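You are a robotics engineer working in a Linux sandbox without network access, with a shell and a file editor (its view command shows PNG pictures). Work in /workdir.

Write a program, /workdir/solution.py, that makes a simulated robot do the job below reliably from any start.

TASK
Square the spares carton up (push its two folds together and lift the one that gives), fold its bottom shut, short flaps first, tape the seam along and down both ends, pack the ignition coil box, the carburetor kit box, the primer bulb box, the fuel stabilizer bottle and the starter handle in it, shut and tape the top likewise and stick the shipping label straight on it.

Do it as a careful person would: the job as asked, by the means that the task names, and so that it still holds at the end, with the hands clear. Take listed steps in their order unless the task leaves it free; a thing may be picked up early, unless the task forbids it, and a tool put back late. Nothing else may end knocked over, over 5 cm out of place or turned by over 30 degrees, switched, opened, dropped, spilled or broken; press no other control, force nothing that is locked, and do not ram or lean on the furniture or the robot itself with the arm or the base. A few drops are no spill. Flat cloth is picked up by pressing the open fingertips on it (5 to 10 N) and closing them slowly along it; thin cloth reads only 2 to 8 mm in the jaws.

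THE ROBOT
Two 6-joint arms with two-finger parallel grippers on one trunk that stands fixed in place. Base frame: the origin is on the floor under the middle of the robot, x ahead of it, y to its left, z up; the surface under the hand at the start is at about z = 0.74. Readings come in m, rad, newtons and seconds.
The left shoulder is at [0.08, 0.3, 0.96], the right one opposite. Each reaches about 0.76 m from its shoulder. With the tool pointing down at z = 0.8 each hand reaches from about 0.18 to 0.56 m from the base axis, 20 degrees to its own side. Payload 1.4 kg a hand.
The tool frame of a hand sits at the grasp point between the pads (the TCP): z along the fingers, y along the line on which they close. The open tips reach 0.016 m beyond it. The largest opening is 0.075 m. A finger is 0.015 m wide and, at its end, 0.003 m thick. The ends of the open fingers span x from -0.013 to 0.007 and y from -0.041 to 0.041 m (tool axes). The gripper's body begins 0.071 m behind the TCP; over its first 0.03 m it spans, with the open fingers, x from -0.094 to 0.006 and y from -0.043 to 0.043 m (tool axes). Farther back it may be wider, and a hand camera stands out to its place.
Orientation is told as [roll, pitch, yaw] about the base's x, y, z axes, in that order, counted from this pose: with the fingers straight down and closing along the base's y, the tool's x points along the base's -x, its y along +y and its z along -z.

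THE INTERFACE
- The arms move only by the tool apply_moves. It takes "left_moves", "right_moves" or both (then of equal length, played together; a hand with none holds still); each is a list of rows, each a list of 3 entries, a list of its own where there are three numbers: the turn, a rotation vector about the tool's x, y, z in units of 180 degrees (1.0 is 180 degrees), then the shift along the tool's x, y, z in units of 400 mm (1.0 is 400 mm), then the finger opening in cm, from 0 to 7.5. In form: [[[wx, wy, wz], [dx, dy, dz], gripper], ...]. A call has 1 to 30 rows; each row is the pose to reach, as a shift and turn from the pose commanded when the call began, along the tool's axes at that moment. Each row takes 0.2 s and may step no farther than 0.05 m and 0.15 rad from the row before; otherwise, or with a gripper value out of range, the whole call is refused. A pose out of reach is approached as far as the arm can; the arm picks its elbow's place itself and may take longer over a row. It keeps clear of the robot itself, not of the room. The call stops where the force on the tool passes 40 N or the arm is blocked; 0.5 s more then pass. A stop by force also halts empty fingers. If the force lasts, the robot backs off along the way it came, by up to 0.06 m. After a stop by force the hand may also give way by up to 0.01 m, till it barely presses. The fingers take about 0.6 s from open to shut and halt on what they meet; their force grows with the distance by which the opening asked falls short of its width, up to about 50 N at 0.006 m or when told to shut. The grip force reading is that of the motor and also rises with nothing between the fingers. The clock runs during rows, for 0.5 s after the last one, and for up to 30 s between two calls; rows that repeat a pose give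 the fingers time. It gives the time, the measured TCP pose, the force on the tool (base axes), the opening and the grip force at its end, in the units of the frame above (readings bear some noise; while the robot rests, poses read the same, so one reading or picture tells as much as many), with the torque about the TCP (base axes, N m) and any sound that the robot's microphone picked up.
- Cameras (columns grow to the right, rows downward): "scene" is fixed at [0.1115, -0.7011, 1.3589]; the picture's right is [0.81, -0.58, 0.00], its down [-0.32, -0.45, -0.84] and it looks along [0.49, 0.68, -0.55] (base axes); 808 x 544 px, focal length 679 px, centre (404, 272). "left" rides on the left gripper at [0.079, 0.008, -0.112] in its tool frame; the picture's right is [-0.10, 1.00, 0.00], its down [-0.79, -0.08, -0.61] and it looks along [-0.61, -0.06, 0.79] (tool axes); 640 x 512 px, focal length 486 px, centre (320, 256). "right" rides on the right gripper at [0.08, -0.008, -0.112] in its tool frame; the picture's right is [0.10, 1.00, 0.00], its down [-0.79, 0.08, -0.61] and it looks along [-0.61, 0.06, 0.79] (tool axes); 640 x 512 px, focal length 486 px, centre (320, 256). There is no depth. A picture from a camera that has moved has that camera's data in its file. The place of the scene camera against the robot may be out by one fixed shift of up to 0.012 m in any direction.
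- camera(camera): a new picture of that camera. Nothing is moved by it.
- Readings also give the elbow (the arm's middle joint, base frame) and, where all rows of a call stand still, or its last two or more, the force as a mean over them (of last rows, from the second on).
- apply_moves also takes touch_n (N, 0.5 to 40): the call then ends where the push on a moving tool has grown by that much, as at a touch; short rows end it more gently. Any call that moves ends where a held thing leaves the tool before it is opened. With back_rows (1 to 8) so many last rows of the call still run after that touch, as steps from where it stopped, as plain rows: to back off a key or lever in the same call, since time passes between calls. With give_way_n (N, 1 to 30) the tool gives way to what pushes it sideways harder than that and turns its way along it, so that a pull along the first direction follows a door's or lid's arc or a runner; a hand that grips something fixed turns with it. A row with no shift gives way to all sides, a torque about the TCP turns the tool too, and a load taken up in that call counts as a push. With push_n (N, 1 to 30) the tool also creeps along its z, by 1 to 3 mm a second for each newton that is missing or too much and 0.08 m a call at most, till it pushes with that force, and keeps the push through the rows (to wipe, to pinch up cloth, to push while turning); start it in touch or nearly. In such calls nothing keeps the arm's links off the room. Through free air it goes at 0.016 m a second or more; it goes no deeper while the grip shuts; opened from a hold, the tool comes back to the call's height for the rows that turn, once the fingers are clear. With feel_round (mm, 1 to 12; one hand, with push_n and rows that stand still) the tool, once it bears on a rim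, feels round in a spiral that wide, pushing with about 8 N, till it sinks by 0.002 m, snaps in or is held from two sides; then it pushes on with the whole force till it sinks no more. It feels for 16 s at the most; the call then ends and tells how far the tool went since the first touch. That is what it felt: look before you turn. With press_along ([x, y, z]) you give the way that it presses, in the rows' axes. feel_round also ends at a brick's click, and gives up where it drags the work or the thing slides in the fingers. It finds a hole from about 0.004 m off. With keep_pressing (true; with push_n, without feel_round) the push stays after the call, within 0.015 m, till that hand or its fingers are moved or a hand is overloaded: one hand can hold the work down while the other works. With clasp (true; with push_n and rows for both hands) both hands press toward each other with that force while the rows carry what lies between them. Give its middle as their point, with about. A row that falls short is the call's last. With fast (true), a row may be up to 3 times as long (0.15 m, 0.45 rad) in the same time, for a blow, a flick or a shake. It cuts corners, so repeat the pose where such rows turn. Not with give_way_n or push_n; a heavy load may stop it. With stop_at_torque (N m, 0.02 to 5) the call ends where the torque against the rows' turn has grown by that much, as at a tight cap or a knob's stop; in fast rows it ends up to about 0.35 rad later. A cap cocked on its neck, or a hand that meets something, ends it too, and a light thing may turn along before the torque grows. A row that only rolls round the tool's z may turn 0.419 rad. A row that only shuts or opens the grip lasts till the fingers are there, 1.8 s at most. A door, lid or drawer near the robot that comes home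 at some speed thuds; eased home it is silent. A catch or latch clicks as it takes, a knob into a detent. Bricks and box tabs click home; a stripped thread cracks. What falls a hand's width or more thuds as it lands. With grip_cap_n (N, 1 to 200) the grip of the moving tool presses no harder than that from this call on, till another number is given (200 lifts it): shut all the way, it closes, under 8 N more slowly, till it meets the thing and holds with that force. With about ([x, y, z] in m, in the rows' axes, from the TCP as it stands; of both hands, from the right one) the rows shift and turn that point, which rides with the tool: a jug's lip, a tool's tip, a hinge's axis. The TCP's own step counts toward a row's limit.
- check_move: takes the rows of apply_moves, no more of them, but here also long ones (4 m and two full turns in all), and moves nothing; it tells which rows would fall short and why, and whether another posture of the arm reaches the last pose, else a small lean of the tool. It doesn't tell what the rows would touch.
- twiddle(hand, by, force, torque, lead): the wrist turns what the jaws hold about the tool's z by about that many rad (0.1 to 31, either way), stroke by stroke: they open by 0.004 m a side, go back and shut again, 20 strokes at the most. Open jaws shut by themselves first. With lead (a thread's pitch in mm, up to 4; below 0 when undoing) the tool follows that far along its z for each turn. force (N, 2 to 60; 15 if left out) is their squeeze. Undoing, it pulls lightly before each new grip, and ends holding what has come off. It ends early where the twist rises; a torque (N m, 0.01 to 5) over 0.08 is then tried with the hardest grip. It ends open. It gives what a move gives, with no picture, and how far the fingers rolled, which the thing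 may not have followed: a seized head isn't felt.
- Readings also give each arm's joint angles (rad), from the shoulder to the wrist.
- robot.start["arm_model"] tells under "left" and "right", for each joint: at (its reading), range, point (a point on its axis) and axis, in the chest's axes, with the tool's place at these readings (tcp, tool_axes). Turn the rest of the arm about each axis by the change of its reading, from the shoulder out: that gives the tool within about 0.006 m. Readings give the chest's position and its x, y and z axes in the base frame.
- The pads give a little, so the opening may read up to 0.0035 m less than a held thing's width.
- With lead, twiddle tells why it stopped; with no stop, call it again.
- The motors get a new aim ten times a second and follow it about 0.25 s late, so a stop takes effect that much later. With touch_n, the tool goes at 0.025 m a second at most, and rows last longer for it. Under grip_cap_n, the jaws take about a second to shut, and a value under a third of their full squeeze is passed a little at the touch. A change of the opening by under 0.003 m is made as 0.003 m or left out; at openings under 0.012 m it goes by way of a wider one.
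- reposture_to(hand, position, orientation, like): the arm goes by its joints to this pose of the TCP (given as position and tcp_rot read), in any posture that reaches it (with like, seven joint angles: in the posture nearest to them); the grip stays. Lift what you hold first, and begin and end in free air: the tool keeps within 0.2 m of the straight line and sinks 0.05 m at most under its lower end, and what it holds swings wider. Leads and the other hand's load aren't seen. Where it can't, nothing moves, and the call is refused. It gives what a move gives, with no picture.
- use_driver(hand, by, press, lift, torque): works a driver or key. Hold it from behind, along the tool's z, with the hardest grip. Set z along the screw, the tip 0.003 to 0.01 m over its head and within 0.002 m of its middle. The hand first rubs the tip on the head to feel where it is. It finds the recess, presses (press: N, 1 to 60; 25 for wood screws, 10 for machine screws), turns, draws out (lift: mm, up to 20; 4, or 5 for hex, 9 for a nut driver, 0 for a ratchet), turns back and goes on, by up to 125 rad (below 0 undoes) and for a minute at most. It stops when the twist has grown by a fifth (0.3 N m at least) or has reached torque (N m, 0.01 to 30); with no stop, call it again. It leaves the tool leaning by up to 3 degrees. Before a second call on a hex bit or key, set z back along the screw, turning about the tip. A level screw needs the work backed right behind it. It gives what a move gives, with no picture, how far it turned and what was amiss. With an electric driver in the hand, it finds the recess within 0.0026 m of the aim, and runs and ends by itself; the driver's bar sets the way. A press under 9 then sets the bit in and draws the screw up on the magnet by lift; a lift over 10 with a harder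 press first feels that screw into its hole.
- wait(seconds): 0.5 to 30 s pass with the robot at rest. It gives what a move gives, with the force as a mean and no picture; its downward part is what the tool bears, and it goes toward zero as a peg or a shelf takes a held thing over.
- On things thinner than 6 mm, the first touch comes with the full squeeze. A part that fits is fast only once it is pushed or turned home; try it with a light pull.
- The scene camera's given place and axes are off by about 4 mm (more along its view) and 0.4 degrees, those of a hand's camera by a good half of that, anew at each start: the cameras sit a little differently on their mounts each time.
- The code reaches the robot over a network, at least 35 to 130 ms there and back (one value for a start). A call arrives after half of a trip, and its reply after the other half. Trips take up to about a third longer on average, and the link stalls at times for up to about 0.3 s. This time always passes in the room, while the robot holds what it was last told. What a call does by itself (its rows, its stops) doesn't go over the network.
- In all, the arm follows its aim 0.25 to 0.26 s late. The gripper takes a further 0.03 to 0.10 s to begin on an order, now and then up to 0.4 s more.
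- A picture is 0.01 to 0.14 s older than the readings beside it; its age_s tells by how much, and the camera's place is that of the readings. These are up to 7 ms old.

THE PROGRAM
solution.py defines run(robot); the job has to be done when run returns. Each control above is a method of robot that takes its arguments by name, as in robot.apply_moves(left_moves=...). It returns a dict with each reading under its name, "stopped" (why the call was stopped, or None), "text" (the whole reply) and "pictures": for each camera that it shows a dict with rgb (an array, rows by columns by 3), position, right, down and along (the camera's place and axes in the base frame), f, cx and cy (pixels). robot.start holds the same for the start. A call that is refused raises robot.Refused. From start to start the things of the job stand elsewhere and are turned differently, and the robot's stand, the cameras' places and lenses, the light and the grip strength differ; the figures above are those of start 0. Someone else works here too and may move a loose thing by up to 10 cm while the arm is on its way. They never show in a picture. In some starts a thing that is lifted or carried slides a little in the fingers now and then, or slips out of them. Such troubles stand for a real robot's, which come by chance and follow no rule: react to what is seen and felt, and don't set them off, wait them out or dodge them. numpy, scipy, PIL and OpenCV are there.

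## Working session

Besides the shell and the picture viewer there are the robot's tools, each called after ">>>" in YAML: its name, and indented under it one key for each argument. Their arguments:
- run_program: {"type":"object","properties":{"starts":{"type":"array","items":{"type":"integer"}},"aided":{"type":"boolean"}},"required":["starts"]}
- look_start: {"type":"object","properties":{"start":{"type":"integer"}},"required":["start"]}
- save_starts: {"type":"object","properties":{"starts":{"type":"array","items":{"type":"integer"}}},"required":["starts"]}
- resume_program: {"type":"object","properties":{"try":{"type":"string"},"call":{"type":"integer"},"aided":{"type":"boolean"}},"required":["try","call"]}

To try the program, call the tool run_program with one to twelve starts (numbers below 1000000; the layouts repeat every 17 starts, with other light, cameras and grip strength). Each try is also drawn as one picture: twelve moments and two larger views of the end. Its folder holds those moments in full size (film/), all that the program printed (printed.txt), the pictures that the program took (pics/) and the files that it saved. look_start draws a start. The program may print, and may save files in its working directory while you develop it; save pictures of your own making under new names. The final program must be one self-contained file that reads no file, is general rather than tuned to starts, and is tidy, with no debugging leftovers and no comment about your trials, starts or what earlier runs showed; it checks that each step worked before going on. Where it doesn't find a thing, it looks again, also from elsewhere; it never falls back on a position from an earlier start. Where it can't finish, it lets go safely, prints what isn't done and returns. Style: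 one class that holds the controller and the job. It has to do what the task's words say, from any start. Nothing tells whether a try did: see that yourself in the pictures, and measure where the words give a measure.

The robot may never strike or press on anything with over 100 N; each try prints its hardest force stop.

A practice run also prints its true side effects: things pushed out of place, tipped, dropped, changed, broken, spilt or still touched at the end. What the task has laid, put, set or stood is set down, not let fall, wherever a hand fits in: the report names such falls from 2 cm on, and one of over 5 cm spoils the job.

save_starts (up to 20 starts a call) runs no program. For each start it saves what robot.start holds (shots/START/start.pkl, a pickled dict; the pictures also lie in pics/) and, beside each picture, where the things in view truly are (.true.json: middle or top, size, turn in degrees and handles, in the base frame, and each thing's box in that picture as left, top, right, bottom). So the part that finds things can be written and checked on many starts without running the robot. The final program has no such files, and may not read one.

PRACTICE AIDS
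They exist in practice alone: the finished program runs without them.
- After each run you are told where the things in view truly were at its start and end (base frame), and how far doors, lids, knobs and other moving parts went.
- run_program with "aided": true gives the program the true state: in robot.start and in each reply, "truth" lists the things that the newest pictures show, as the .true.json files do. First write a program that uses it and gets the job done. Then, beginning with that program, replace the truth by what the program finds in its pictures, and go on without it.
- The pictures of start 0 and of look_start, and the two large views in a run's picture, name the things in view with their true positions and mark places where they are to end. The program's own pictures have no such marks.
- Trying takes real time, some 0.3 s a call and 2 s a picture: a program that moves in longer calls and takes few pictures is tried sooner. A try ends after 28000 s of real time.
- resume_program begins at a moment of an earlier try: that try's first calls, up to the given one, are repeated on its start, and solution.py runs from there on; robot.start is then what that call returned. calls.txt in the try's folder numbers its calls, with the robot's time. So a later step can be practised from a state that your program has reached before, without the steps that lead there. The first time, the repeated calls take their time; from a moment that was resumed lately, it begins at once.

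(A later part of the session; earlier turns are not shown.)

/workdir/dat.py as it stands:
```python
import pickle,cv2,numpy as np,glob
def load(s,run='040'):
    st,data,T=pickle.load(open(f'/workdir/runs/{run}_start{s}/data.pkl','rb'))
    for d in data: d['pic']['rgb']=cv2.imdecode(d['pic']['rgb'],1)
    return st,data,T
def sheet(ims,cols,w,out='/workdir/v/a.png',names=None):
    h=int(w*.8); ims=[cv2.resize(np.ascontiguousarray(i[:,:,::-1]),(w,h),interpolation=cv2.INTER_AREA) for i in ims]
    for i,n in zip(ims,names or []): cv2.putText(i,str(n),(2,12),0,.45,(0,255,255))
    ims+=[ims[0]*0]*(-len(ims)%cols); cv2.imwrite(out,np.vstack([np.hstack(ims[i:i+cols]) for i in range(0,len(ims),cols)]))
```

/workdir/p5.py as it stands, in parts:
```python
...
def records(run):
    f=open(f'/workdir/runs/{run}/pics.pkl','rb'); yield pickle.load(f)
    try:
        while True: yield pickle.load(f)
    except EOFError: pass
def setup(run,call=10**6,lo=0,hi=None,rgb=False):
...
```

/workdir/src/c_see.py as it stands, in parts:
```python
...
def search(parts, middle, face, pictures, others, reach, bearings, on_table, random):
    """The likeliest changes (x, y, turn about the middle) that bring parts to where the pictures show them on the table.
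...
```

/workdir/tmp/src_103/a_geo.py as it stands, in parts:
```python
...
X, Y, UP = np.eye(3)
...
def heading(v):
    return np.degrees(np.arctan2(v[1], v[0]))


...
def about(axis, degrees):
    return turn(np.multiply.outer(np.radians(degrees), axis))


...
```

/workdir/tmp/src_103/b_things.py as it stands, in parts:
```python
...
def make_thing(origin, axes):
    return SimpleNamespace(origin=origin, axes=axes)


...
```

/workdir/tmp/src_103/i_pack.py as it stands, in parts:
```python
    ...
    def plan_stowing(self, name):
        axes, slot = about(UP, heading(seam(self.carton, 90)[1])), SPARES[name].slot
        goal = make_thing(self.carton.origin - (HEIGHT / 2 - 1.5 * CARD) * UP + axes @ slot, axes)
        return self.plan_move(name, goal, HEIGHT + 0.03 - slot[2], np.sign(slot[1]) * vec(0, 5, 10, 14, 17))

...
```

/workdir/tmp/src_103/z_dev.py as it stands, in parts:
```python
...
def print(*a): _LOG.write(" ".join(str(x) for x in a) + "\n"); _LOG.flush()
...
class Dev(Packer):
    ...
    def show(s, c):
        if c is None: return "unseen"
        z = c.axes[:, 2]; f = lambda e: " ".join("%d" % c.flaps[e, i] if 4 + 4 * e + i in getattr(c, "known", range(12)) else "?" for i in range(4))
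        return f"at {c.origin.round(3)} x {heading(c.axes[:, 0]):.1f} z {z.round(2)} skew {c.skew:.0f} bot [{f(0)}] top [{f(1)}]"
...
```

```bash
cd /workdir && cat src/b_things.py
```

```text
# ---------------------------------------------------------------- the things of the job

LENGTH, WIDTH, HEIGHT, CARD, FLAP = 0.21, 0.15, 0.096, 0.0035, 0.075
FLAT = vec((LENGTH + WIDTH) / 2 + CARD, HEIGHT / 2 + FLAP, 1)
BOTTOM, TOP = 0, 1
LONG, SHORT = (0, 2), (1, 3)
CREASE = (0.3, 0.23)
FURNITURE = [(vec(0.5, 0, TABLE - 0.05), np.eye(3), vec(0.6, 0.9, 0.05)),
             (vec(0.05, 0, 0.8), np.eye(3), vec(0.125, 0.445, 0.065)),
             (vec(0, 0, 1.3), np.eye(3), vec(0.05, 0.05, 0.5))]

# The tape gun as it lies on its side: x from the handle to the roller, z up from the table. The roller's middle is
# given as it sags when the gun is held by its handle.
ROLLER, ROLLER_RADIUS = vec(0.1425, -0.048, 0.024), 0.012
ROLL, HANDLE = vec(0.039, 0.008, 0.031), vec(-0.0875, -0.0185, 0.0285)
GUN_BOXES = [(HANDLE, np.eye(3), vec(0.066, 0.011, 0.017)), (ROLL, np.eye(3), vec(0.05, 0.05, 0.027)),
             (vec(0.115, -0.027, 0.028), about(UP, -40), vec(0.047, 0.017, 0.028))]
GUN_BALLS = np.array([(*(HANDLE + x * X), 0.018) for x in (-0.05, -0.02, 0.01, 0.04)]
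                     + [(*(ROLL + 0.036 * level(a) + z * UP), 0.018) for a in range(0, 360, 45) for z in (-0.012, 0.012)]
                     + [(*(ROLLER + vec(x, y, z)), 0.012) for x, y in ((0, 0), (-0.022, 0.016), (-0.045, 0.025))
                        for z in (-0.011, 0.007, 0.021)])
GUN_GRASP = vec(-0.04, -0.0185, 0.023), np.diag([1.0, -1.0, -1.0])

# How far the roller goes down the ends and how near to an edge, how hard it presses, and how the gun's nose
# leads (degrees) at places along the seam.
LEGS, BRINK, ROLLER_FORCE, GUN_SAG = 0.046, 0.01, 5.5, 0.007
LEANS = [-0.1, -0.02, 0.1, 0.12], [0, -5, -44, -48]


def make_spare(size, slot, stretch, width):
    size = vec(*size)
    balls = np.c_[CUBE[1::3] * (size - size[2]) / 2 + size[2] / 2 * UP, np.full(9, size[2] / 2 + 0.002)]
    return SimpleNamespace(size=size, slot=vec(*slot), stretch=stretch, width=width, squeeze=15, weight=0.7,
                           middle=size[2] / 2 * UP, balls=balls)


# The spares in the order of packing: the size (the jaws close along y), the place on the carton's floor (along,
# across, up), and the stretch of x and the width at which to grip. What is tall goes to the middle, so that the
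# short flaps can be creased down into the carton.
SPARES = {"carburetor kit box": make_spare((0.075, 0.048, 0.024), (-0.045, -0.032, 0), (-0.024, 0.024), 0.048),
          "fuel stabilizer bottle": make_spare((0.088, 0.044, 0.026), (0.046, -0.032, 0), (-0.026, 0.006), 0.044),
          "ignition coil box": make_spare((0.085, 0.052, 0.036), (0, 0.031, 0), (-0.02, 0.02), 0.052),
          "primer bulb box": make_spare((0.05, 0.04, 0.032), (0, -0.039, 0.026), (-0.008, 0.008), 0.04),
          "starter handle": make_spare((0.044, 0.078, 0.02), (0, 0.029, 0.036), (0.013, 0.013), 0.0245)}
WARES = SPARES | {"tape gun": SimpleNamespace(width=0.023, squeeze=200, weight=4.5, middle=vec(0.022, -0.006, 0.028), balls=GUN_BALLS)}

# The label's feeder has its front toward -y, and the label juts out over it. A label that is held droops by so many degrees.
LABEL, LABEL_END = vec(0.076, 0.114, 0), vec(0, -0.083, 0.075)
PEEL, CORNER_PEEL = vec(0, -0.072, 0.054), vec(0, -0.025, 0.075)
LAYING = (45, 0.03), (5,), (5, 0.03, 0.04)
FEEDER_EDGE, LABEL_ASIDE, DROOP = vec(0, -0.06, 0.074), 0.028, 14
LABEL_BOX = (LABEL_END + LABEL[1] / 2 * Y, np.eye(3), LABEL / 2 + 0.0002 * UP)
SHAPES = {name: [(spare.size[2] / 2 * UP, np.eye(3), spare.size / 2)] for name, spare in SPARES.items()}
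SHAPES["starter handle"] = [(vec(-0.012, 0, 0.01), np.eye(3), vec(0.01, 0.039, 0.01)),
                            (vec(0.01, 0, 0.01), np.eye(3), vec(0.012, 0.0105, 0.008))]
SHAPES["tape gun"] = GUN_BOXES
SHAPES["label feeder"] = [(0.0375 * UP, np.eye(3), vec(0.06, 0.059, 0.0375)), LABEL_BOX]
SHAPES["label"] = [LABEL_BOX]
SHAPES["leaflet"] = [(vec(0, -0.048, 0.133), about(X, 70), vec(0.21, 0.141, 0.003)),
                     (vec(0, 0.03, 0.09), np.eye(3), vec(0.15, 0.065, 0.09))]
SHAPES["unknown"] = [(vec(0.3, 0, 0.8), np.eye(3), vec(0.8, 0.9, 0.05)), (vec(0.7, 0, 0.8), np.eye(3), vec(0.36, 0.9, 0.2))]


def disc(centre, radius, half_height):
    return [(centre, about(UP, a), vec(radius * cos(11), radius * sin(15), half_height)) for a in range(0, 180, 30)]


# What the things look like: their parts, each with its colours. The first colour tells the thing from the others.
LOOKS = {name: [([(*SHAPES[name][0][:2], SHAPES[name][0][2] - 0.0006)], key + " grey white")]
         for name, key in zip(SPARES, ("green", "red", "blue", "orange card", "dark"))}
LOOKS["fuel stabilizer bottle"] = [([(vec(-0.01, 0, 0.013), np.eye(3), vec(0.0335, 0.0215, 0.0105)),
                                     (vec(0.0335, 0, 0.013), np.eye(3), vec(0.0095, 0.0087, 0.008))], "red grey white"),
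                                   ([(vec(-0.01, 0, 0.025), np.eye(3), vec(0.0245, 0.0137, 0.001))], "white")]
LOOKS["starter handle"] = [([(vec(-0.012, 0, 0.0115), np.eye(3), vec(0.0085, 0.0365, 0.005))]
                            + [(vec(0.008, s * 0.005, 0.011), about(UP, -s * 17), vec(0.012, 0.005, 0.005)) for s in (-1, 1)], "dark")]
LOOKS["leaflet"] = [(SHAPES["leaflet"][:1], "white card")]
LOOKS["label feeder"] = [([(vec(0, 0.003, 0.0365), np.eye(3), vec(0.0575, 0.053, 0.036)), LABEL_BOX], "dark grey white"),
                         ([LABEL_BOX], "white")]
LOOKS["tape gun"] = [([(HANDLE, np.eye(3), vec(0.065, 0.01, 0.015))], "red"), (disc(ROLL, 0.053, 0.024), "card red orange")]
LOOKS["label"] = [([LABEL_BOX], "white")]

# The ways in which things can rest on the table.
RESTS = dict.fromkeys(LOOKS, [np.eye(3)]) | dict.fromkeys(SPARES, [np.eye(3), about(X, -90), about(Y, -90)])
RESTS["tape gun"] = [np.eye(3), about(X, 180)]
ON_TABLE = ["tape gun", "label feeder", "leaflet", *list(SPARES)[::-1]]


def make_thing(origin, axes):
    return SimpleNamespace(origin=origin, axes=axes)


def make_carton(origin, axes, skew=90.0):
    """A carton: x along it, z to its top, the front wall at +y. Flaps: bottom and top of front, right, back, left."""
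    return SimpleNamespace(origin=origin, axes=axes, skew=skew, flaps=np.zeros((2, 4)), taped=())


def altered(thing, **changes):
    return SimpleNamespace(**{**vars(thing), **changes})


def shifted(thing, change):
    """The thing, shifted by x, y and turned about the upright by so many degrees."""
    return altered(thing, origin=thing.origin + vec(*change[:2], 0), axes=about(UP, change[2]) @ thing.axes)


def bent(carton, end, flaps, angle):
    angles = carton.flaps.copy()
    angles[end, list(flaps)] = angle
    return altered(carton, flaps=angles)


def walls(carton):
    """For each wall: its middle, the direction along it, the direction into the carton and half its length."""
    rise = WIDTH * vec(cos(carton.skew), -sin(carton.skew), 0)
    a, b = -LENGTH / 2 * X, LENGTH / 2 * X
    corners = carton.origin + (np.array([a, b, b + rise, a + rise, a]) - rise / 2) @ carton.axes.T
    along = unit(np.diff(corners, axis=0))
    inward = np.cross(along, carton.axes[:, 2])
    return (corners[:-1] + corners[1:]) / 2 - inward * CARD / 2, along, inward, vec(LENGTH, WIDTH, LENGTH, WIDTH) / 2


def flap_frame(carton, end, wall, angle):
    """A flap's hinge, the direction from there to its edge, and its outer face's normal."""
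    middle, _, inward, _ = walls(carton)
    out = (2 * end - 1) * carton.axes[:, 2]
    hinge = middle[wall] + out * (HEIGHT / 2 - CARD * (wall % 2))
    return hinge, out * cos(angle) + inward[wall] * sin(angle), out * sin(angle) - inward[wall] * cos(angle)


def panels(carton):
    """The four walls, the four bottom flaps and the four top flaps as boxes."""
    middle, along, inward, half = walls(carton)
    z, rim = carton.axes[:, 2], HEIGHT / 2 - CARD * (np.arange(4) % 2)
    boxes = [(middle[i], np.stack([along[i], z, inward[i]], 1), vec(half[i], rim[i], CARD / 2)) for i in range(4)]
    for end, i in product((BOTTOM, TOP), range(4)):
        out, c, s = (2 * end - 1) * z, cos(carton.flaps[end, i]), sin(carton.flaps[end, i])
        edge = out * c + inward[i] * s
        boxes.append((middle[i] + out * rim[i] + edge * FLAP / 2, np.stack([along[i], edge, out * s - inward[i] * c], 1),
                      vec(half[i] - 0.003, FLAP / 2, CARD / 2)))
    return boxes


def lowest(boxes):
    return min(c[2] - np.abs(R[2]) @ half for c, R, half in boxes)


def standing(carton, **changes):
    """The carton, changed, at the height at which it rests on the table."""
    carton = altered(carton, **changes)
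    return altered(carton, origin=carton.origin + (TABLE - lowest(panels(carton))) * UP)


def flat_carton(x, y, bearing):
    """The carton as it lies flat on its front wall; the fold that gives points along the bearing."""
    return standing(make_carton(vec(x, y, 0), about(UP, bearing) @ about(X, -90), 2.0))


def opened(carton, skew):
    """The carton with its walls at this angle and its front wall where it was."""
    return altered(carton, skew=skew, origin=carton.origin + walls(carton)[0][0] - walls(altered(carton, skew=skew))[0][0])


def parts_of(name, thing):
    """What a thing looks like where it is: boxes and their colours."""
    if name == "carton":
        return [(panels(thing), "card")]
    return [(moved(boxes, thing.origin, thing.axes), colours) for boxes, colours in LOOKS[name]]


def lying(name, spot, axes, floor=TABLE):
    """A thing that is turned so and rests on a floor, with its origin over the spot."""
    return make_thing(vec(*spot[:2], floor - lowest(moved(SHAPES[name], ZERO, axes))), axes)


def twins(name, thing):
    """The poses in which a spare looks much as in this one."""
    flipped = altered(thing, origin=thing.origin + thing.axes @ (-0.024 * X * (name == "starter handle")))
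    return [shifted(thing, (0, 0, 90)), shifted(flipped, (0, 0, 180))] * bool(name in SPARES and thing.axes[2, 2] > 0.5)


def apart(a, b):
    """How far two poses of a small thing differ."""
    return norm(a.origin - b.origin) + 0.04 * norm(rotvec_of(a.axes.T @ b.axes))


def gripping(thing, grasp):
    """The tool's pose for a grasp, which is its place and axes in the thing's own."""
    return thing.origin + thing.axes @ grasp[0], thing.axes @ grasp[1]


def jaw_width(name, grasp):
    """How wide a thing is between the jaws."""
    return SPARES[name].size[2] if abs(grasp[1][2, 1]) > 0.5 else WARES[name].width


def seam(carton, toward=150):
    """The middle of the carton's upper face, and the direction along it."""
    along = level(heading(carton.axes[:, 0]))
    return carton.origin + (HEIGHT + CARD) / 2 * UP, along * np.sign(along @ level(toward))


def tape_way(carton):
    """The roller's way up one end, along the seam and down the other: on each face its first and last spot, and the normal."""
    top, along = seam(carton)
    first, last = top - (LENGTH / 2 + CARD) * along, top + (LENGTH / 2 + CARD) * along
    return [(first - LEGS * UP, first - BRINK * UP, -along), (first + BRINK * along, last - BRINK * along, UP),
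            (last - BRINK * UP, last - LEGS * UP, along)]


def gun_pose(grasp, carton, spot, normal, gap=0.0, lean=None):
    """The tool pose that puts the roller over a spot of the carton, with the gun's nose leading by lean degrees."""
    (top, along), roller = seam(carton), spot + (ROLLER_RADIUS + gap) * normal
    lean = np.interp((roller - top) @ along, *LEANS) if lean is None else lean
    axes = frame(np.cross(UP, along), along * sin(lean) - UP * cos(lean))
    return gripping(make_thing(roller - axes @ ROLLER, axes), grasp)


def gun_poses(grasp, carton):
    """Tool poses all along the tape's way."""
    way = tape_way(carton)
    return [gun_pose(grasp, carton, way[0][0], way[0][2], 0.01)] + [
        gun_pose(grasp, carton, spot, normal) for first, last, normal in way for spot in np.linspace(first, last, 5 if normal[2] else 2)]
```

```bash
cd /workdir && cat > p55.py <<'EOF'
from p5 import *
import builtins
for run,call in (('103_start117',587),('103_start134',None)):
    if call is None:
        import re
        call=int(re.search(r"MARK standing the carton upright call (\d+)",open(f'runs/{run}/log.txt').read())[1])
    P,_=setup(run,call,lo=10**7)
    print(run,call,P.show(P.carton))
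    for n,t in P.things.items(): print(' ',n,t.origin.round(3),round(heading(t.axes[:,0])))
    name='carburetor kit box'
    print(P.plan_stowing(name) is not None)
    # without leaflet
    lf=P.things.pop('leaflet'); print('no leaflet',P.plan_stowing(name) is not None); P.things['leaflet']=lf
    old=P.things[name]
    for b in (-30,0,20,45,60,90,120):
        P.things[name]=make_thing(old.origin,about(UP,b)); pl=P.plan_stowing(name); print('  heading',b,pl and round(pl.worth,2))
EOF
python3 p55.py 2>&1 | grep -v "move plan" | tail -50; cat > p56.py <<'EOF'
import sys,pickle
from p5 import *
run,name=sys.argv[1],sys.argv[2]
it=records(run); next(it); last=None
for d in it:
    t=d['truth'].get(name)
    if t:
        cur=(round(t['centre'][0],3),round(t['centre'][1],3),round(t['yaw'],1))
        if cur!=last: print(d['n'],d['t'],cur)
        else: pass
        last=cur; ln=d['n']
EOF
python3 p56.py 103_start117 leaflet; python3 p56.py 103_start134 leaflet
```

```text
103_start117 587 at [0.392 0.006 0.79 ] x -93.0 z [-0.  0.  1.] skew 90 bot [89 89 89 89] top [3 -43 3 -42]
  label feeder [ 0.064 -0.55   0.74 ] -157
  leaflet [ 0.481 -0.5    0.74 ] -137
  fuel stabilizer bottle [ 0.227 -0.675  0.74 ] 114
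  starter handle [ 0.081 -0.709  0.74 ] -87
  primer bulb box [-0.067 -0.69   0.74 ] -108
  ignition coil box [-0.071 -0.581  0.74 ] 65
  carburetor kit box [ 0.149 -0.802  0.74 ] 100
  tape gun [-0.175 -0.528  0.744] 47
False
no leaflet False
  heading -30 -0.29
  heading 0 0.65
  heading 20 0.69
  heading 45 -0.13
  heading 60 -0.34
  heading 90 None
  heading 120 -0.34
103_start134 608 at [0.39  0.006 0.79 ] x -90.5 z [-0.  0.  1.] skew 91 bot [89 89 90 89] top [3 -42 0 -47]
  leaflet [ 0.485 -0.491  0.74 ] -136
  label feeder [ 0.067 -0.544  0.74 ] -157
  fuel stabilizer bottle [ 0.227 -0.675  0.74 ] 114
  starter handle [ 0.081 -0.709  0.74 ] -87
  primer bulb box [-0.051 -0.642  0.74 ] -63
  ignition coil box [ 0.343 -0.662  0.74 ] -52
  carburetor kit box [-0.134 -0.717  0.74 ] 65
  tape gun [-0.171 -0.524  0.747] 47
True
no leaflet True
  heading -30 0.64
  heading 0 0.64
  heading 20 0.64
  heading 45 0.49
  heading 60 0.49
  heading 90 0.49
  heading 120 0.64
3 4.5 (0.486, -0.491, -137.0)
554 1007.2 (0.497, -0.481, -136.0)
865 1391.1 (0.489, -0.544, -126.0)
3 4.2 (0.486, -0.491, -137.0)
179 359.3 (0.498, -0.484, -135.0)
203 398.3 (0.499, -0.479, -136.0)
716 1272.5 (0.502, -0.477, -135.0)
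```

```bash
cd /workdir && cat > p57.py <<'EOF'
import sys,pickle
from p5 import *
run=sys.argv[1]; lo,hi=int(sys.argv[2]),int(sys.argv[3])
it=records(run); next(it); out=[]
for d in it:
    if d['source']=='scene' and lo<=d['n']<=hi:
        im=cv2.imdecode(d['png'],1)[100:400,420:720]
        g=cv2.cvtColor(im,cv2.COLOR_RGB2GRAY)
        im=np.ascontiguousarray(im[:,:,::-1]); cv2.putText(im,str(d['n']),(5,20),0,.7,(0,255,255),2); out.append(im)
print(len(out))
out=out[:24]
while len(out)%6: out.append(out[0]*0)
cv2.imwrite('v/a.png',cv2.resize(np.vstack([np.hstack(out[i:i+6]) for i in range(0,len(out),6)]),None,fx=.75,fy=.75,interpolation=cv2.INTER_AREA))
EOF
python3 p57.py 103_start117 554 870; sed -n 1,80p runs/103_start117/log.txt | cut -c1-200 | grep -v "move plan"
```

```text
6
   no view right [ 0.2578 -0.3238  0.7461]
   no view right [ 0.2578 -0.3238  0.7461]
   no view right [ 0.2578 -0.3238  0.7461]
   calibrated 16 0.85
   calibrated 16 0.96
   find tape gu #41 at -0.125 -0.530 116 0.25 32 | at -0.164 -0.458 117 0.10 23
   find label f #41 2 -0 mm 2.8 deg 0.80 74 | 3 -5 mm -179.1 deg 0.44 75
   find leaflet #41 -0 -5 mm 0.0 deg 0.52 544 | -1 -6 mm 0.0 deg 0.52 544
   find starter #41 1 -1 mm 0.4 deg 0.85 154 | 1 -1 mm -0.6 deg 0.85 154
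   find primer  #41 2 -1 mm -7.6 deg 0.59 103 | -1 -2 mm -0.5 deg 0.57 108
   find ignitio #41 0 -3 mm 0.3 deg 0.68 149 | 0 -3 mm 0.3 deg 0.67 149
   find fuel st #41 1 -2 mm -0.4 deg 0.83 259 | 1 -2 mm 0.5 deg 0.82 261
   find carbure #41 3 -2 mm -1.6 deg 0.61 77 | 3 -2 mm -1.6 deg 0.61 77
   calibrated 16 0.82
   find tape gu #41 at -0.113 -0.483 -171 0.22 26 | at -0.070 -0.518 131 0.10 48
   calibrated 16 0.82
   find tape gu #67 -3 0 mm -0.5 deg 0.85 266 | -3 0 mm -0.5 deg 0.83 266
   calibrated 28 0.82
   calibrated 28 0.82
   table [-0.0688 -0.0682  2.0375] 0.49 795
   calibrated 41 0.76
   places [0.39  0.    0.863] [ 0.42  -0.02   0.863] 143.99999999999997
MARK finding the things call 97 t 216.2 cpu 46
   drag plan carton [0.066  0.1262 9.9072] [ 0.132   0.2524 19.8144] 2.86
   press carton {'left': array([-0.2, -0.4, -0.9]), 'right': array([-0.3, -0.1, -1. ])} 0.4
   astray ['carburetor kit box', 'fuel stabilizer bottle', 'ignition coil box', 'primer bulb box', 'starter handle']
   approach fuel st 0 -9 mm -1.7 deg -> 2 -3 mm -0.3 deg dz -5 0.95 100 [np.float64(0.27), np.float64(0.8)]
   grip fuel st 0.0439 9.0
   held fuel st #107 [ 0.0026  0.0032 -1.6629] 0.62
   held fuel st #110 [ 0.0038 -0.0007  3.1772] 0.53
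  #115 t=254.6 r pt [ 0.229 -0.68   0.744] e [-1.8  3.3 -3.4] deg [0.7 0.1 0.2] F [-0.1, -0.7, -0.3] w 0.0439 8.8
  #116 t=255.6 r pt [ 0.23  -0.684  0.744] e [-2.8  3.5 -2.6] deg [0.9 0.2 0.1] F [-0.2, 1.7, -0.5] w 0.0439 9.0
   astray ['carburetor kit box', 'ignition coil box', 'primer bulb box', 'starter handle']
   approach starter -1 -6 mm 0.6 deg -> 2 -4 mm -0.1 deg dz -5 0.97 65 [np.float64(0.39), np.float64(0.68)]
   grip starter 0.025 10.4
   held starter #131 [ 0.0021  0.0008 -0.6754] 0.96
   held starter #134 [ 0.0006  0.0015 -0.4054] 0.96
  #142 t=295.3 r pt [ 0.082 -0.723  0.745] e [-0.4 -2.9  0.4] deg [-0.7  0.2  0.3] F [-0.8, 1.5, 0.2] w 0.025 10.2
  #143 t=296.3 r pt [ 0.081 -0.723  0.744] e [-0.7 -5.5 -1.2] deg [-0.8  0.   0.2] F [-1.0, -1.2, -0.7] w 0.025 10.0
   astray ['carburetor kit box', 'ignition coil box', 'primer bulb box']
   approach primer  -1 -5 mm 0.4 deg -> -2 -8 mm -0.2 deg dz -3 1.0 32 [np.float64(0.64), np.float64(1.0)]
   grip primer  0.0391 12.0
   held primer  #160 [ 0.0047 -0.0011  0.8542] 0.67
   held primer  #163 [ 0.0049 -0.0026 -1.539 ] 0.78
  #169 t=339.0 r pt [-0.07  -0.697  0.754] e [-0.5  0.9  1.2] deg [ 0.1  0.2 -0.3] F [-0.4, 1.1, 4.1] w 0.0391 11.2
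  #170 t=340.0 r pt [-0.07  -0.698  0.755] e [-0.8  0.   1.7] deg [ 0.2  0.2 -0.3] F [0.2, 1.6, 1.9] w 0.0391 11.1
   astray ['carburetor kit box', 'ignition coil box']
   approach ignitio -3 -5 mm 0.1 deg -> 0 -4 mm -0.1 deg dz -3 1.0 86 [np.float64(0.46), np.float64(1.0)]
   grip ignitio 0.0515 11.9
   held ignitio #187 [ 0.0032 -0.0009 -1.5964] 1.0
   held ignitio #190 [ 0.0014 -0.0015 -1.668 ] 0.95
  #196 t=383.1 r pt [-0.072 -0.579  0.76 ] e [-1.9 -1.2  2.6] deg [-0.1  0.1  0.1] F [0.7, 1.6, 3.1] w 0.0515 12.2
  #197 t=384.1 r pt [-0.072 -0.579  0.76 ] e [-2.7 -2.8  3.1] deg [-0.1  0.1  0.1] F [-0.6, -1.4, 3.8] w 0.0513 12.1
   astray ['carburetor kit box']
   approach carbure -5 -4 mm -0.8 deg -> -3 -7 mm -0.5 deg dz -7 1.0 43 [np.float64(0.51), np.float64(1.0)]
   grip carbure 0.047 11.7
   held carbure #212 [ 0.0013 -0.0017 -1.3252] 0.53
   held carbure #215 [ 0.0017 -0.0027 -5.8378] 0.51
  #225 t=427.7 r pt [ 0.15  -0.802  0.747] e [1.7 0.5 1.9] deg [ 0.2 -0.2  0.1] F [-0.5, 0.1, -0.1] w 0.047 11.8
  #226 t=428.6 r pt [ 0.15  -0.801  0.746] e [1.1 1.5 0.7] deg [ 0.4 -0.1  0. ] F [0.6, 0.4, -0.2] w 0.047 11.6
   astray []
   press carton {'left': array([-0.1, -0.2, -1. ]), 'right': array([ 0.1, -0. , -1. ])} 1.27
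  #239 t=450.4 l pt [ 0.274 -0.224  0.752] e [ 0.5 -0.1  2.5] deg [ 0.2 -0.3 -0.1] F [-0.3, 0.7, 6.8] w 0.0 34.5
  #239 t=450.4 r pt [ 0.242 -0.399  0.749] e [-0.7  1.7 -0.5] deg [-0.1  0.3  0.1] F [-0.5, 1.3, 13.2] w 0.0004 0.1
  #241 t=458.9 l pt [0.378 0.026 0.75 ] e [ 3.6 -2.4  0. ] deg [-1.  -0.4 -0.3] F [0.7, -4.1, 4.8] w 0.0 34.6
  #241 t=458.9 r pt [ 0.4   -0.154  0.747] e [-5.1 -5.3 -2.2] deg [-1.2  1.3 -0. ] F [-2.3, -1.3, 6.1] w 0.0004 0.1
   find carton #247 38 48 -2 mm 6.4 deg sk 1/2 1.00 154 | 38 48 -2 mm 6.4 deg sk 1/2 1.00 154
```

```bash
cd /workdir && cat src/e_look.py
```

```text
    # ------------------------------------------------------------ seeing

    def photo(self, source, held=True):
        """Takes a picture; the arms are left out of it, and so is what they hold unless held is False."""
        shot = self.robot.camera(camera=source)["pictures"][source]
        picture = SimpleNamespace(source=source, focal=shot["f"], centre=vec(shot["cx"], shot["cy"]), told=camera_pose(shot))
        if source in HANDS:
            arm, (eye, axes) = self.arm[source], picture.told
            R = axes @ arm.mount[1].T
            q = inverse(arm, eye - R @ arm.mount[0], R)[0]
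            picture.q = q[0] + FLEX * (own_weight(arm, q) + self.load_torques(source, q, self.hand[source].push))[0]
        self.place_cameras([picture])
        cover = []
        for h, hand in self.hand.items():
            carried = np.r_[hand_balls(SIDE[h], 100 * self.reading[h + "_width"]), hand.held[:None if held else 0]]
            centres, radii = arm_balls(self.arm[h], self.posture(h), carried)
            cover += list(centres[0][:, None] + (radii + (0.006 if h == source else 0.015))[:, None, None] * unit(CUBE))
        hidden = shadow(picture, cover)
        hidden[410:] |= source in HANDS
        picture.image = develop(shot["rgb"], hidden)
        if self.tints:
            balance(picture, self.tints[source])
        self.keep(picture, shot, cover)  #D
        return picture

    def photos(self, **options):
        return [self.photo(source, **options) for source in ("scene", *HANDS)]

    def place_cameras(self, pictures):
        """Gives pictures the places from which they were truly taken."""
        for picture in pictures:
            if picture.source == "scene":
                picture.eye, picture.axes = picture.told[0] + self.scene_error[:3], picture.told[1] @ turn(self.scene_error[3:])
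        for h, arm in self.arm.items():
            own = [picture for picture in pictures if picture.source == h]
            if own:
                p, R, _, _ = forward(arm, np.array([picture.q for picture in own]) + arm.error[:6])
                eyes = p + arm.error[6:9] + R @ (arm.mount[0] + arm.error[9:12])
                for picture, eye, axes in zip(own, eyes, R @ arm.mount[1] @ turn(arm.error[12:])):
                    picture.eye, picture.axes = eye, axes

    def view(self, h, target, distance, unlike=(), facing=ZERO, held=True, above=11):
        """Takes a hand, with its fingers shut, to look at a spot, and gives its picture in a list (empty if it can't).

        The arm's posture is as little like those of the pictures given as can be, or else near the present one.
        Where the spot is on a face, facing is its normal. It shows so many degrees above the picture's middle."""
        arm, hand, boxes = self.arm[h], self.hand[h], self.obstacles()
        backs = np.array([level(bearing) * cos(angle) + UP * sin(angle) for bearing in range(0, 360, 15) for angle in range(30, 79, 12)])
        R = np.array([frame(-back, np.cross(back, UP)) for back in backs])[:, None] @ about(UP, np.arange(0, 360, 20))
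        R = R.reshape(-1, 3, 3) @ (arm.mount[1] @ about(X, above)).T
        eyes = np.repeat(target + distance * backs, 18, 0)
        p = eyes - R @ arm.mount[0]
        q, others = self.solve(h, p, R)[0], [picture.q for picture in unlike if picture.source == h]
        costs = -0.5 * np.min([norm((q - other) * vec(1.5, 1, 1, 1, 1, 0.6)) for other in others], 0) if others else 0
        costs = costs + 0.08 * np.abs(q - hand.q).sum(1) + 2 * np.maximum(0.1 - SIDE[h] * (p - target)[:, 1], 0)
        costs = costs + 2 * blocked(eyes, eyes + 0.6 * (target - eyes), self.obstacles("unknown"), 1) - 2 * np.repeat(backs @ facing, 18)
        for _ in range(3):
            k, worth = self.best(h, [(p, R, boxes, (), self.balls(OTHER[h]))], costs, 0)
            if k is None:
                break
            if self.route(h, q[k], 0) is not None:
                self.travel(h, p[k], R[k], 0)
                return [self.photo(h, held)]
            costs = costs + 9 * (norm(q - q[k]) < 0.6)
        print("   no view", h, target)  #D
        return []

    def scan(self, bearings, reaches):
        """Pictures of the table round both arms."""
        pictures = []
        for h in HANDS:
            for bearing, reach in product(bearings, reaches):
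                pictures += self.view(h, COLUMN * vec(1, SIDE[h], 1) + reach * level(SIDE[h] * bearing) + TABLE * UP, 0.52)
            self.park(h)
        return pictures

    def match(self, name, thing, pictures, reaches=FAR, spread=(*POSE_SPREAD, 1e-5)):
        """The thing as it best fits the pictures near where it is thought to be, and how well it fits, from 0 to 1.

        The spread tells how far off its x, y, turn and height may be. The gun's handle and roll must both fit,
        since either alone looks the same when it is turned."""
        def changed(values):
            new = shifted(thing, values)
            if name != "carton":
                return altered(new, origin=new.origin + values[3] * UP)
            return altered(standing(new, skew=new.skew + values[3]), flaps=new.flaps + values[4:].reshape(2, 4))

        if name == "carton":
            loose = [1e-3 if end in thing.taped else 12 if (2 * end - 1) * thing.axes[2, 2] > 0.5 else 1 for end in (BOTTOM, TOP)]
            spread = (*POSE_SPREAD, 1 if thing.taped else 8, *np.repeat(loose, 4))
        spread, others = np.array(spread), self.obstacles(name, "unknown")
        values, share, seen = fit(lambda trial: parts_of(name, changed(trial)), 0 * spread, spread, pictures, reaches, others)
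        for part in parts_of(name, changed(values)) * (name == "tape gun"):
            _, own, points = fit(lambda _: [part], (), (), pictures, (), others)
            share = min(share, 0.25 + own * min(1, points / 20))
        return altered(changed(values), seen=seen), share * min(1, seen / 30)

    def seek(self, name, thing, pictures, reach):
        """The likeliest poses of a thing within reach of where it was."""
        face = thing.axes @ SHAPES[name][0][1] if name == "leaflet" else np.eye(3)
        bearings = np.arange(-60, 61, 10) if name == "carton" and reach < 0.5 else np.arange(0, 360, 10)
        others = self.obstacles(name, "unknown")[1:]
        changes = search(parts_of(name, thing), thing.origin, face, pictures, others, reach, bearings, self.on_table, self.random)
        return [shifted(thing, change) for change in changes]

    def find(self, name, guesses, pictures, reach=0.2):
        """The best match to one of the guesses, or, where none is good, to what lies within reach of them."""
        def better(old, new):
            """A match that is tried later has to be clearly better, and for the carton not just by showing less of it."""
            old_worth, new_worth = ((2 * share - 1) * thing.seen for thing, share in (old, new))
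            return new if new[1] > old[1] + 0.02 and (name != "carton" or new_worth > old_worth) else old

        def likeliest():
            return reduce(better, found)

        found = [self.match(name, guess, pictures) for guess in guesses if reach < 0.5]
        for guess in guesses:
            if not found or likeliest()[1] < (0.8 if name == "carton" else 0.7):
                found += [self.match(name, pose, pictures, (0.08, 0.05) * (name == "leaflet") + FAR)
                          for pose in self.seek(name, guess, pictures, reach)]
        found += [self.match(name, twin, pictures) for twin in twins(name, likeliest()[0])]
        self.judge(name, found)  #D
        return likeliest()

    def calibrate(self, pictures, reaches):
        """Fits the errors of the arms and cameras to the pictures of the things that are known; tells how well they fit."""
        things = {name: thing for name, thing in self.things.items() if name in LOOKS} | {"carton": self.carton}

        def build(values):
            self.arm["left"].error, self.arm["right"].error, self.scene_error = np.split(values[:36], [15, 30])
            self.place_cameras(pictures)
            return [part for (name, thing), change in zip(things.items(), values[36:].reshape(-1, 3))
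                    for part in parts_of(name, shifted(thing, change))]

        now = np.r_[self.arm["left"].error, self.arm["right"].error, self.scene_error, np.zeros(3 * len(things))]
        spread = np.r_[ARM_SPREAD, ARM_SPREAD, SCENE_SPREAD, np.tile(POSE_SPREAD, len(things))]
        values, share, _ = fit(build, now, spread, pictures, reaches, FURNITURE)
        self.things.update({name: shifted(thing, change) for (name, thing), change in zip(things.items(), values[36:].reshape(-1, 3))})
        self.carton = self.things.pop("carton")
        for h in HANDS:
            self.hand[h].q = self.posture(h)
        print("   calibrated", len(pictures), round(share, 2))  #D
        return share

    def slot_depth(self, carton, pictures):
        """How much darker the flat carton is where the slots between the flaps of its upper layer should be."""
        middle, along, _, half = walls(carton)
        spots = middle[3] - along[3] * half[3] + np.outer(np.r_[0.056:0.115:0.006, -0.056:-0.115:-0.006], carton.axes[:, 2])
        spots = spots[:, None] + np.outer(np.linspace(-0.012, 0.012, 17), along[0])
        values = np.concatenate([sample(picture.image, project(picture, spots)[0]) for picture in pictures])
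        light = values[values[..., 3].min(1) == 255, :, 2]
        return np.sum(np.median(light, 1) - light.min(1))

    def learn_tints(self, pictures):
        """Takes each camera's tint from the table round the flat carton."""
        spots = (self.carton.origin + self.random.uniform(-0.27, 0.27, (3000, 3))) * vec(1, 1, 0) + TABLE * UP
        spots = spots[np.abs(box_distance(spots, panels(self.carton)).min(1) - 0.04) < 0.025]
        self.tints = {source: table_tint([picture for picture in pictures if picture.source == source], spots)
                      for source in ("scene", *HANDS)}
        for picture in pictures:
            balance(picture, self.tints[picture.source])

    def find_flat_carton(self, pictures):
        """Finds the flat carton and, from it, roughly the errors of the arms and cameras; adds to the pictures."""
        self.carton = self.seek("carton", flat_carton(0.3, 0, 0), pictures, 0.7)[0]
        for h in HANDS:
            for _ in range(3):
                pictures += self.view(h, self.carton.origin, 0.48, pictures)
            self.park(h)
        self.calibrate(pictures, (0.05, 0.04) + FAR)
        self.carton = max((shifted(self.carton, (0, 0, a)) for a in (0, 180)), key=lambda c: self.slot_depth(c, pictures))
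        if self.calibrate(pictures, FAR) < 0.65:
            raise RuntimeError("the flat carton wasn't seen well")
        self.learn_tints(pictures)

    def find_table(self, pictures):
        """Fits the table's top, from the leaflet that stands near its back edge."""
        leaflet = self.things["leaflet"]
        guess = altered(leaflet, origin=leaflet.origin - 0.195 * leaflet.axes[:, 1])

        def top(change):
            return [(shifted(guess, change).origin, shifted(guess, change).axes, vec(0.6, 0.345, 0.0005))]

        change, share, seen = fit(lambda trial: [(top(trial), "bare")], ZERO, vec(0.04, 0.04, 8), pictures,
                           (0.12, 0.08, 0.05, 0.03, 0.02), self.obstacles()[1:])
        print("   table", change, round(share, 2), seen)  #D
        self.table = top(change)[0]

    def survey(self):
        """Finds all things, and from them the errors of the arms and cameras. The hands stay high till all is known."""
        self.things, self.carton, self.tints = {"unknown": make_thing(ZERO, np.eye(3))}, None, {}
        for h in HANDS:
            self.park(h)
        pictures = [self.photo("scene")]
        for scan in SCANS:
            pictures += self.scan(*scan)
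            if self.carton is None:
                self.find_flat_carton(pictures)
            for least in (0.5, 0.38):
                for name in [name for name in ON_TABLE if name not in self.things]:
                    thing, share = self.find(name, [make_thing(vec(0.3, 0, TABLE), np.eye(3))], pictures, 0.7)
                    if share > (least if name == "leaflet" or scan == SCANS[-1] else 0.5):
                        self.things[name] = thing
                self.calibrate(pictures, FAR)
            missing = [name for name in ON_TABLE if name not in self.things]
            if not missing:
                break
        else:
            raise RuntimeError("not found: " + ", ".join(missing))
        del self.things["unknown"]
        self.find_table(pictures)
        for h, names in (("left", list(SPARES)[:3]), ("right", ("tape gun", "label feeder"))):
            for distance in (0.26, 0.33, 0.26, 0.33):
                pictures += self.view(h, self.carton.origin, distance, pictures)
            for name in names:
                pictures += self.view(h, self.things[name].origin, 0.26, pictures)
            self.park(h)
        self.calibrate(pictures, NEAR)
        if self.match("carton", self.carton, pictures, ())[1] < 0.7:
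            raise RuntimeError("the carton has moved while it was being looked at")

    def see_carton(self):
        """Looks where the carton is and in which of the states that it may be in, and at what lies round it; gives the pictures."""
        pictures = []
        for tips in ((), (), (90, 180, 270)):
            for h in HANDS:
                if not self.hand[h].load:
                    pictures += self.view(h, self.carton.origin, 0.44, pictures)
            pictures.append(self.photo("scene"))
            tipped = [standing(self.carton, axes=self.carton.axes @ about(X, tip)) for tip in tips if self.carton.skew > 75]
            carton, share = self.find("carton", [self.carton, *self.maybe, *tipped], pictures)
            if share > 0.55:
                self.carton, self.maybe = carton, []
                break
        else:
            raise RuntimeError("the carton isn't seen as it should be")
        for name, thing in self.things.items():
            there, share = self.match(name, thing, pictures, ())
            if there.seen > 25 and share < 0.25 and not self.packed(name):
                there, share = self.find(name, [thing], pictures)
                self.things[name] = there if share > 0.7 and norm(there.origin - thing.origin) < 0.13 else thing
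        return pictures

    def check_carton(self):
        """Makes sure, just before it is touched, that the carton is still where it was."""
        pictures = self.photos()
        if any(self.match("carton", self.carton, pictures, reaches)[1] < least for reaches, least in (((), 0.3), (NEAR, 0.4))):
            carton, share = self.find("carton", [self.carton], pictures)
            if share > 0.5 and np.ptp([walls(carton)[0], walls(self.carton)[0]], axis=0).max() > 0.012:
                self.carton = carton
                raise RuntimeError("the carton has been moved")

    def see_near(self, name, h, guess, enough=0.5):
        """The thing as it lies near a guess, on whichever of its sides, or None; looks from as many places as it takes."""
        guesses, pictures, likely = [lying(name, guess.origin, axes) for axes in (guess.axes, *RESTS[name])], [], guess
        for distance, count, least in ((0.3, 1, 0.7), (0.42, 4, 0.85), (0.3, 4, enough)):
            pictures += self.view(h, vec(*likely.origin[:2], TABLE), distance, pictures) + [self.photo("scene")]
            thing, share = self.find(name, guesses[:count], pictures)
            if share > least - 0.02 * self.failures and self.on_table(thing.origin) > -0.02:
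                return thing
            likely = thing if share > 0.35 and count > 1 else guess
        return None

    def see(self, name, h):
        """Looks where a thing lies: near where it was, else all over the table."""
        thing, pictures = self.see_near(name, h, self.things[name]), []
        for scan in SCANS:
            if thing is None:
                pictures += self.scan(*scan)
                likely, share = self.find(name, [lying(name, vec(0.3, 0), axes) for axes in RESTS[name]], pictures, 0.7)
                thing = self.see_near(name, HANDS[int(likely.origin[1] < 0)], likely, 0.7) if share > 0.3 else None
        if thing is None:
            raise RuntimeError(f"the {name} isn't to be seen")
        self.things[name] = thing
        return thing

    def approach(self, h, name, grasp, grip):
        """Takes a hand to a pose that is given in a thing's axes, and makes sure from there where the thing lies."""
        old = self.things[name]
        self.travel(h, *gripping(old, grasp), grip)
        pictures = [self.photo(h)]
        (thing, share), *others = [self.match(name, pose, pictures, spread=(0.008, 0.008, 8, 0.006)) for pose in [old] + twins(name, old)]
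        print("   approach", name[:7], self.off(name, old), "->", self.off(name, thing), "dz %.0f" % (1e3 * (thing.origin[2] - TABLE)), round(share, 2), thing.seen, [round(o[1], 2) for o in others])  #D
        if share > max([0.6] + [other - 0.15 for _, other in others]) and apart(thing, old) < 0.015:
            self.things[name] = thing
            return
        self.doubts[name] += 1
        if apart(self.see(name, h), old) > 0.015:
            raise RuntimeError(f"the {name} wasn't where it had been")
        self.travel(h, *gripping(self.things[name], grasp), grip)

    def see_held(self, h):
        """Looks how far a spare sits off its planned place between the fingers."""
        name, (place, axes) = self.hand[h].load, self.hand[h].grasp

        def grasp(change):
            return place + axes @ vec(change[0], 0, change[1]), axes @ about(Y, change[2])

        if name in SPARES:
            change, share, _ = fit(lambda trial: parts_of(name, self.held_thing(h, grasp(trial))), ZERO, vec(0.008, 0.005, 6),
                                   [self.photo(h, held=False)], NEAR, FURNITURE)
            print("   held", name[:7], f"#{self.n}", change, round(share, 2))  #D
            if share > 0.8:
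                self.hold(h, name, grasp(0.7 * change[0] * X))
```

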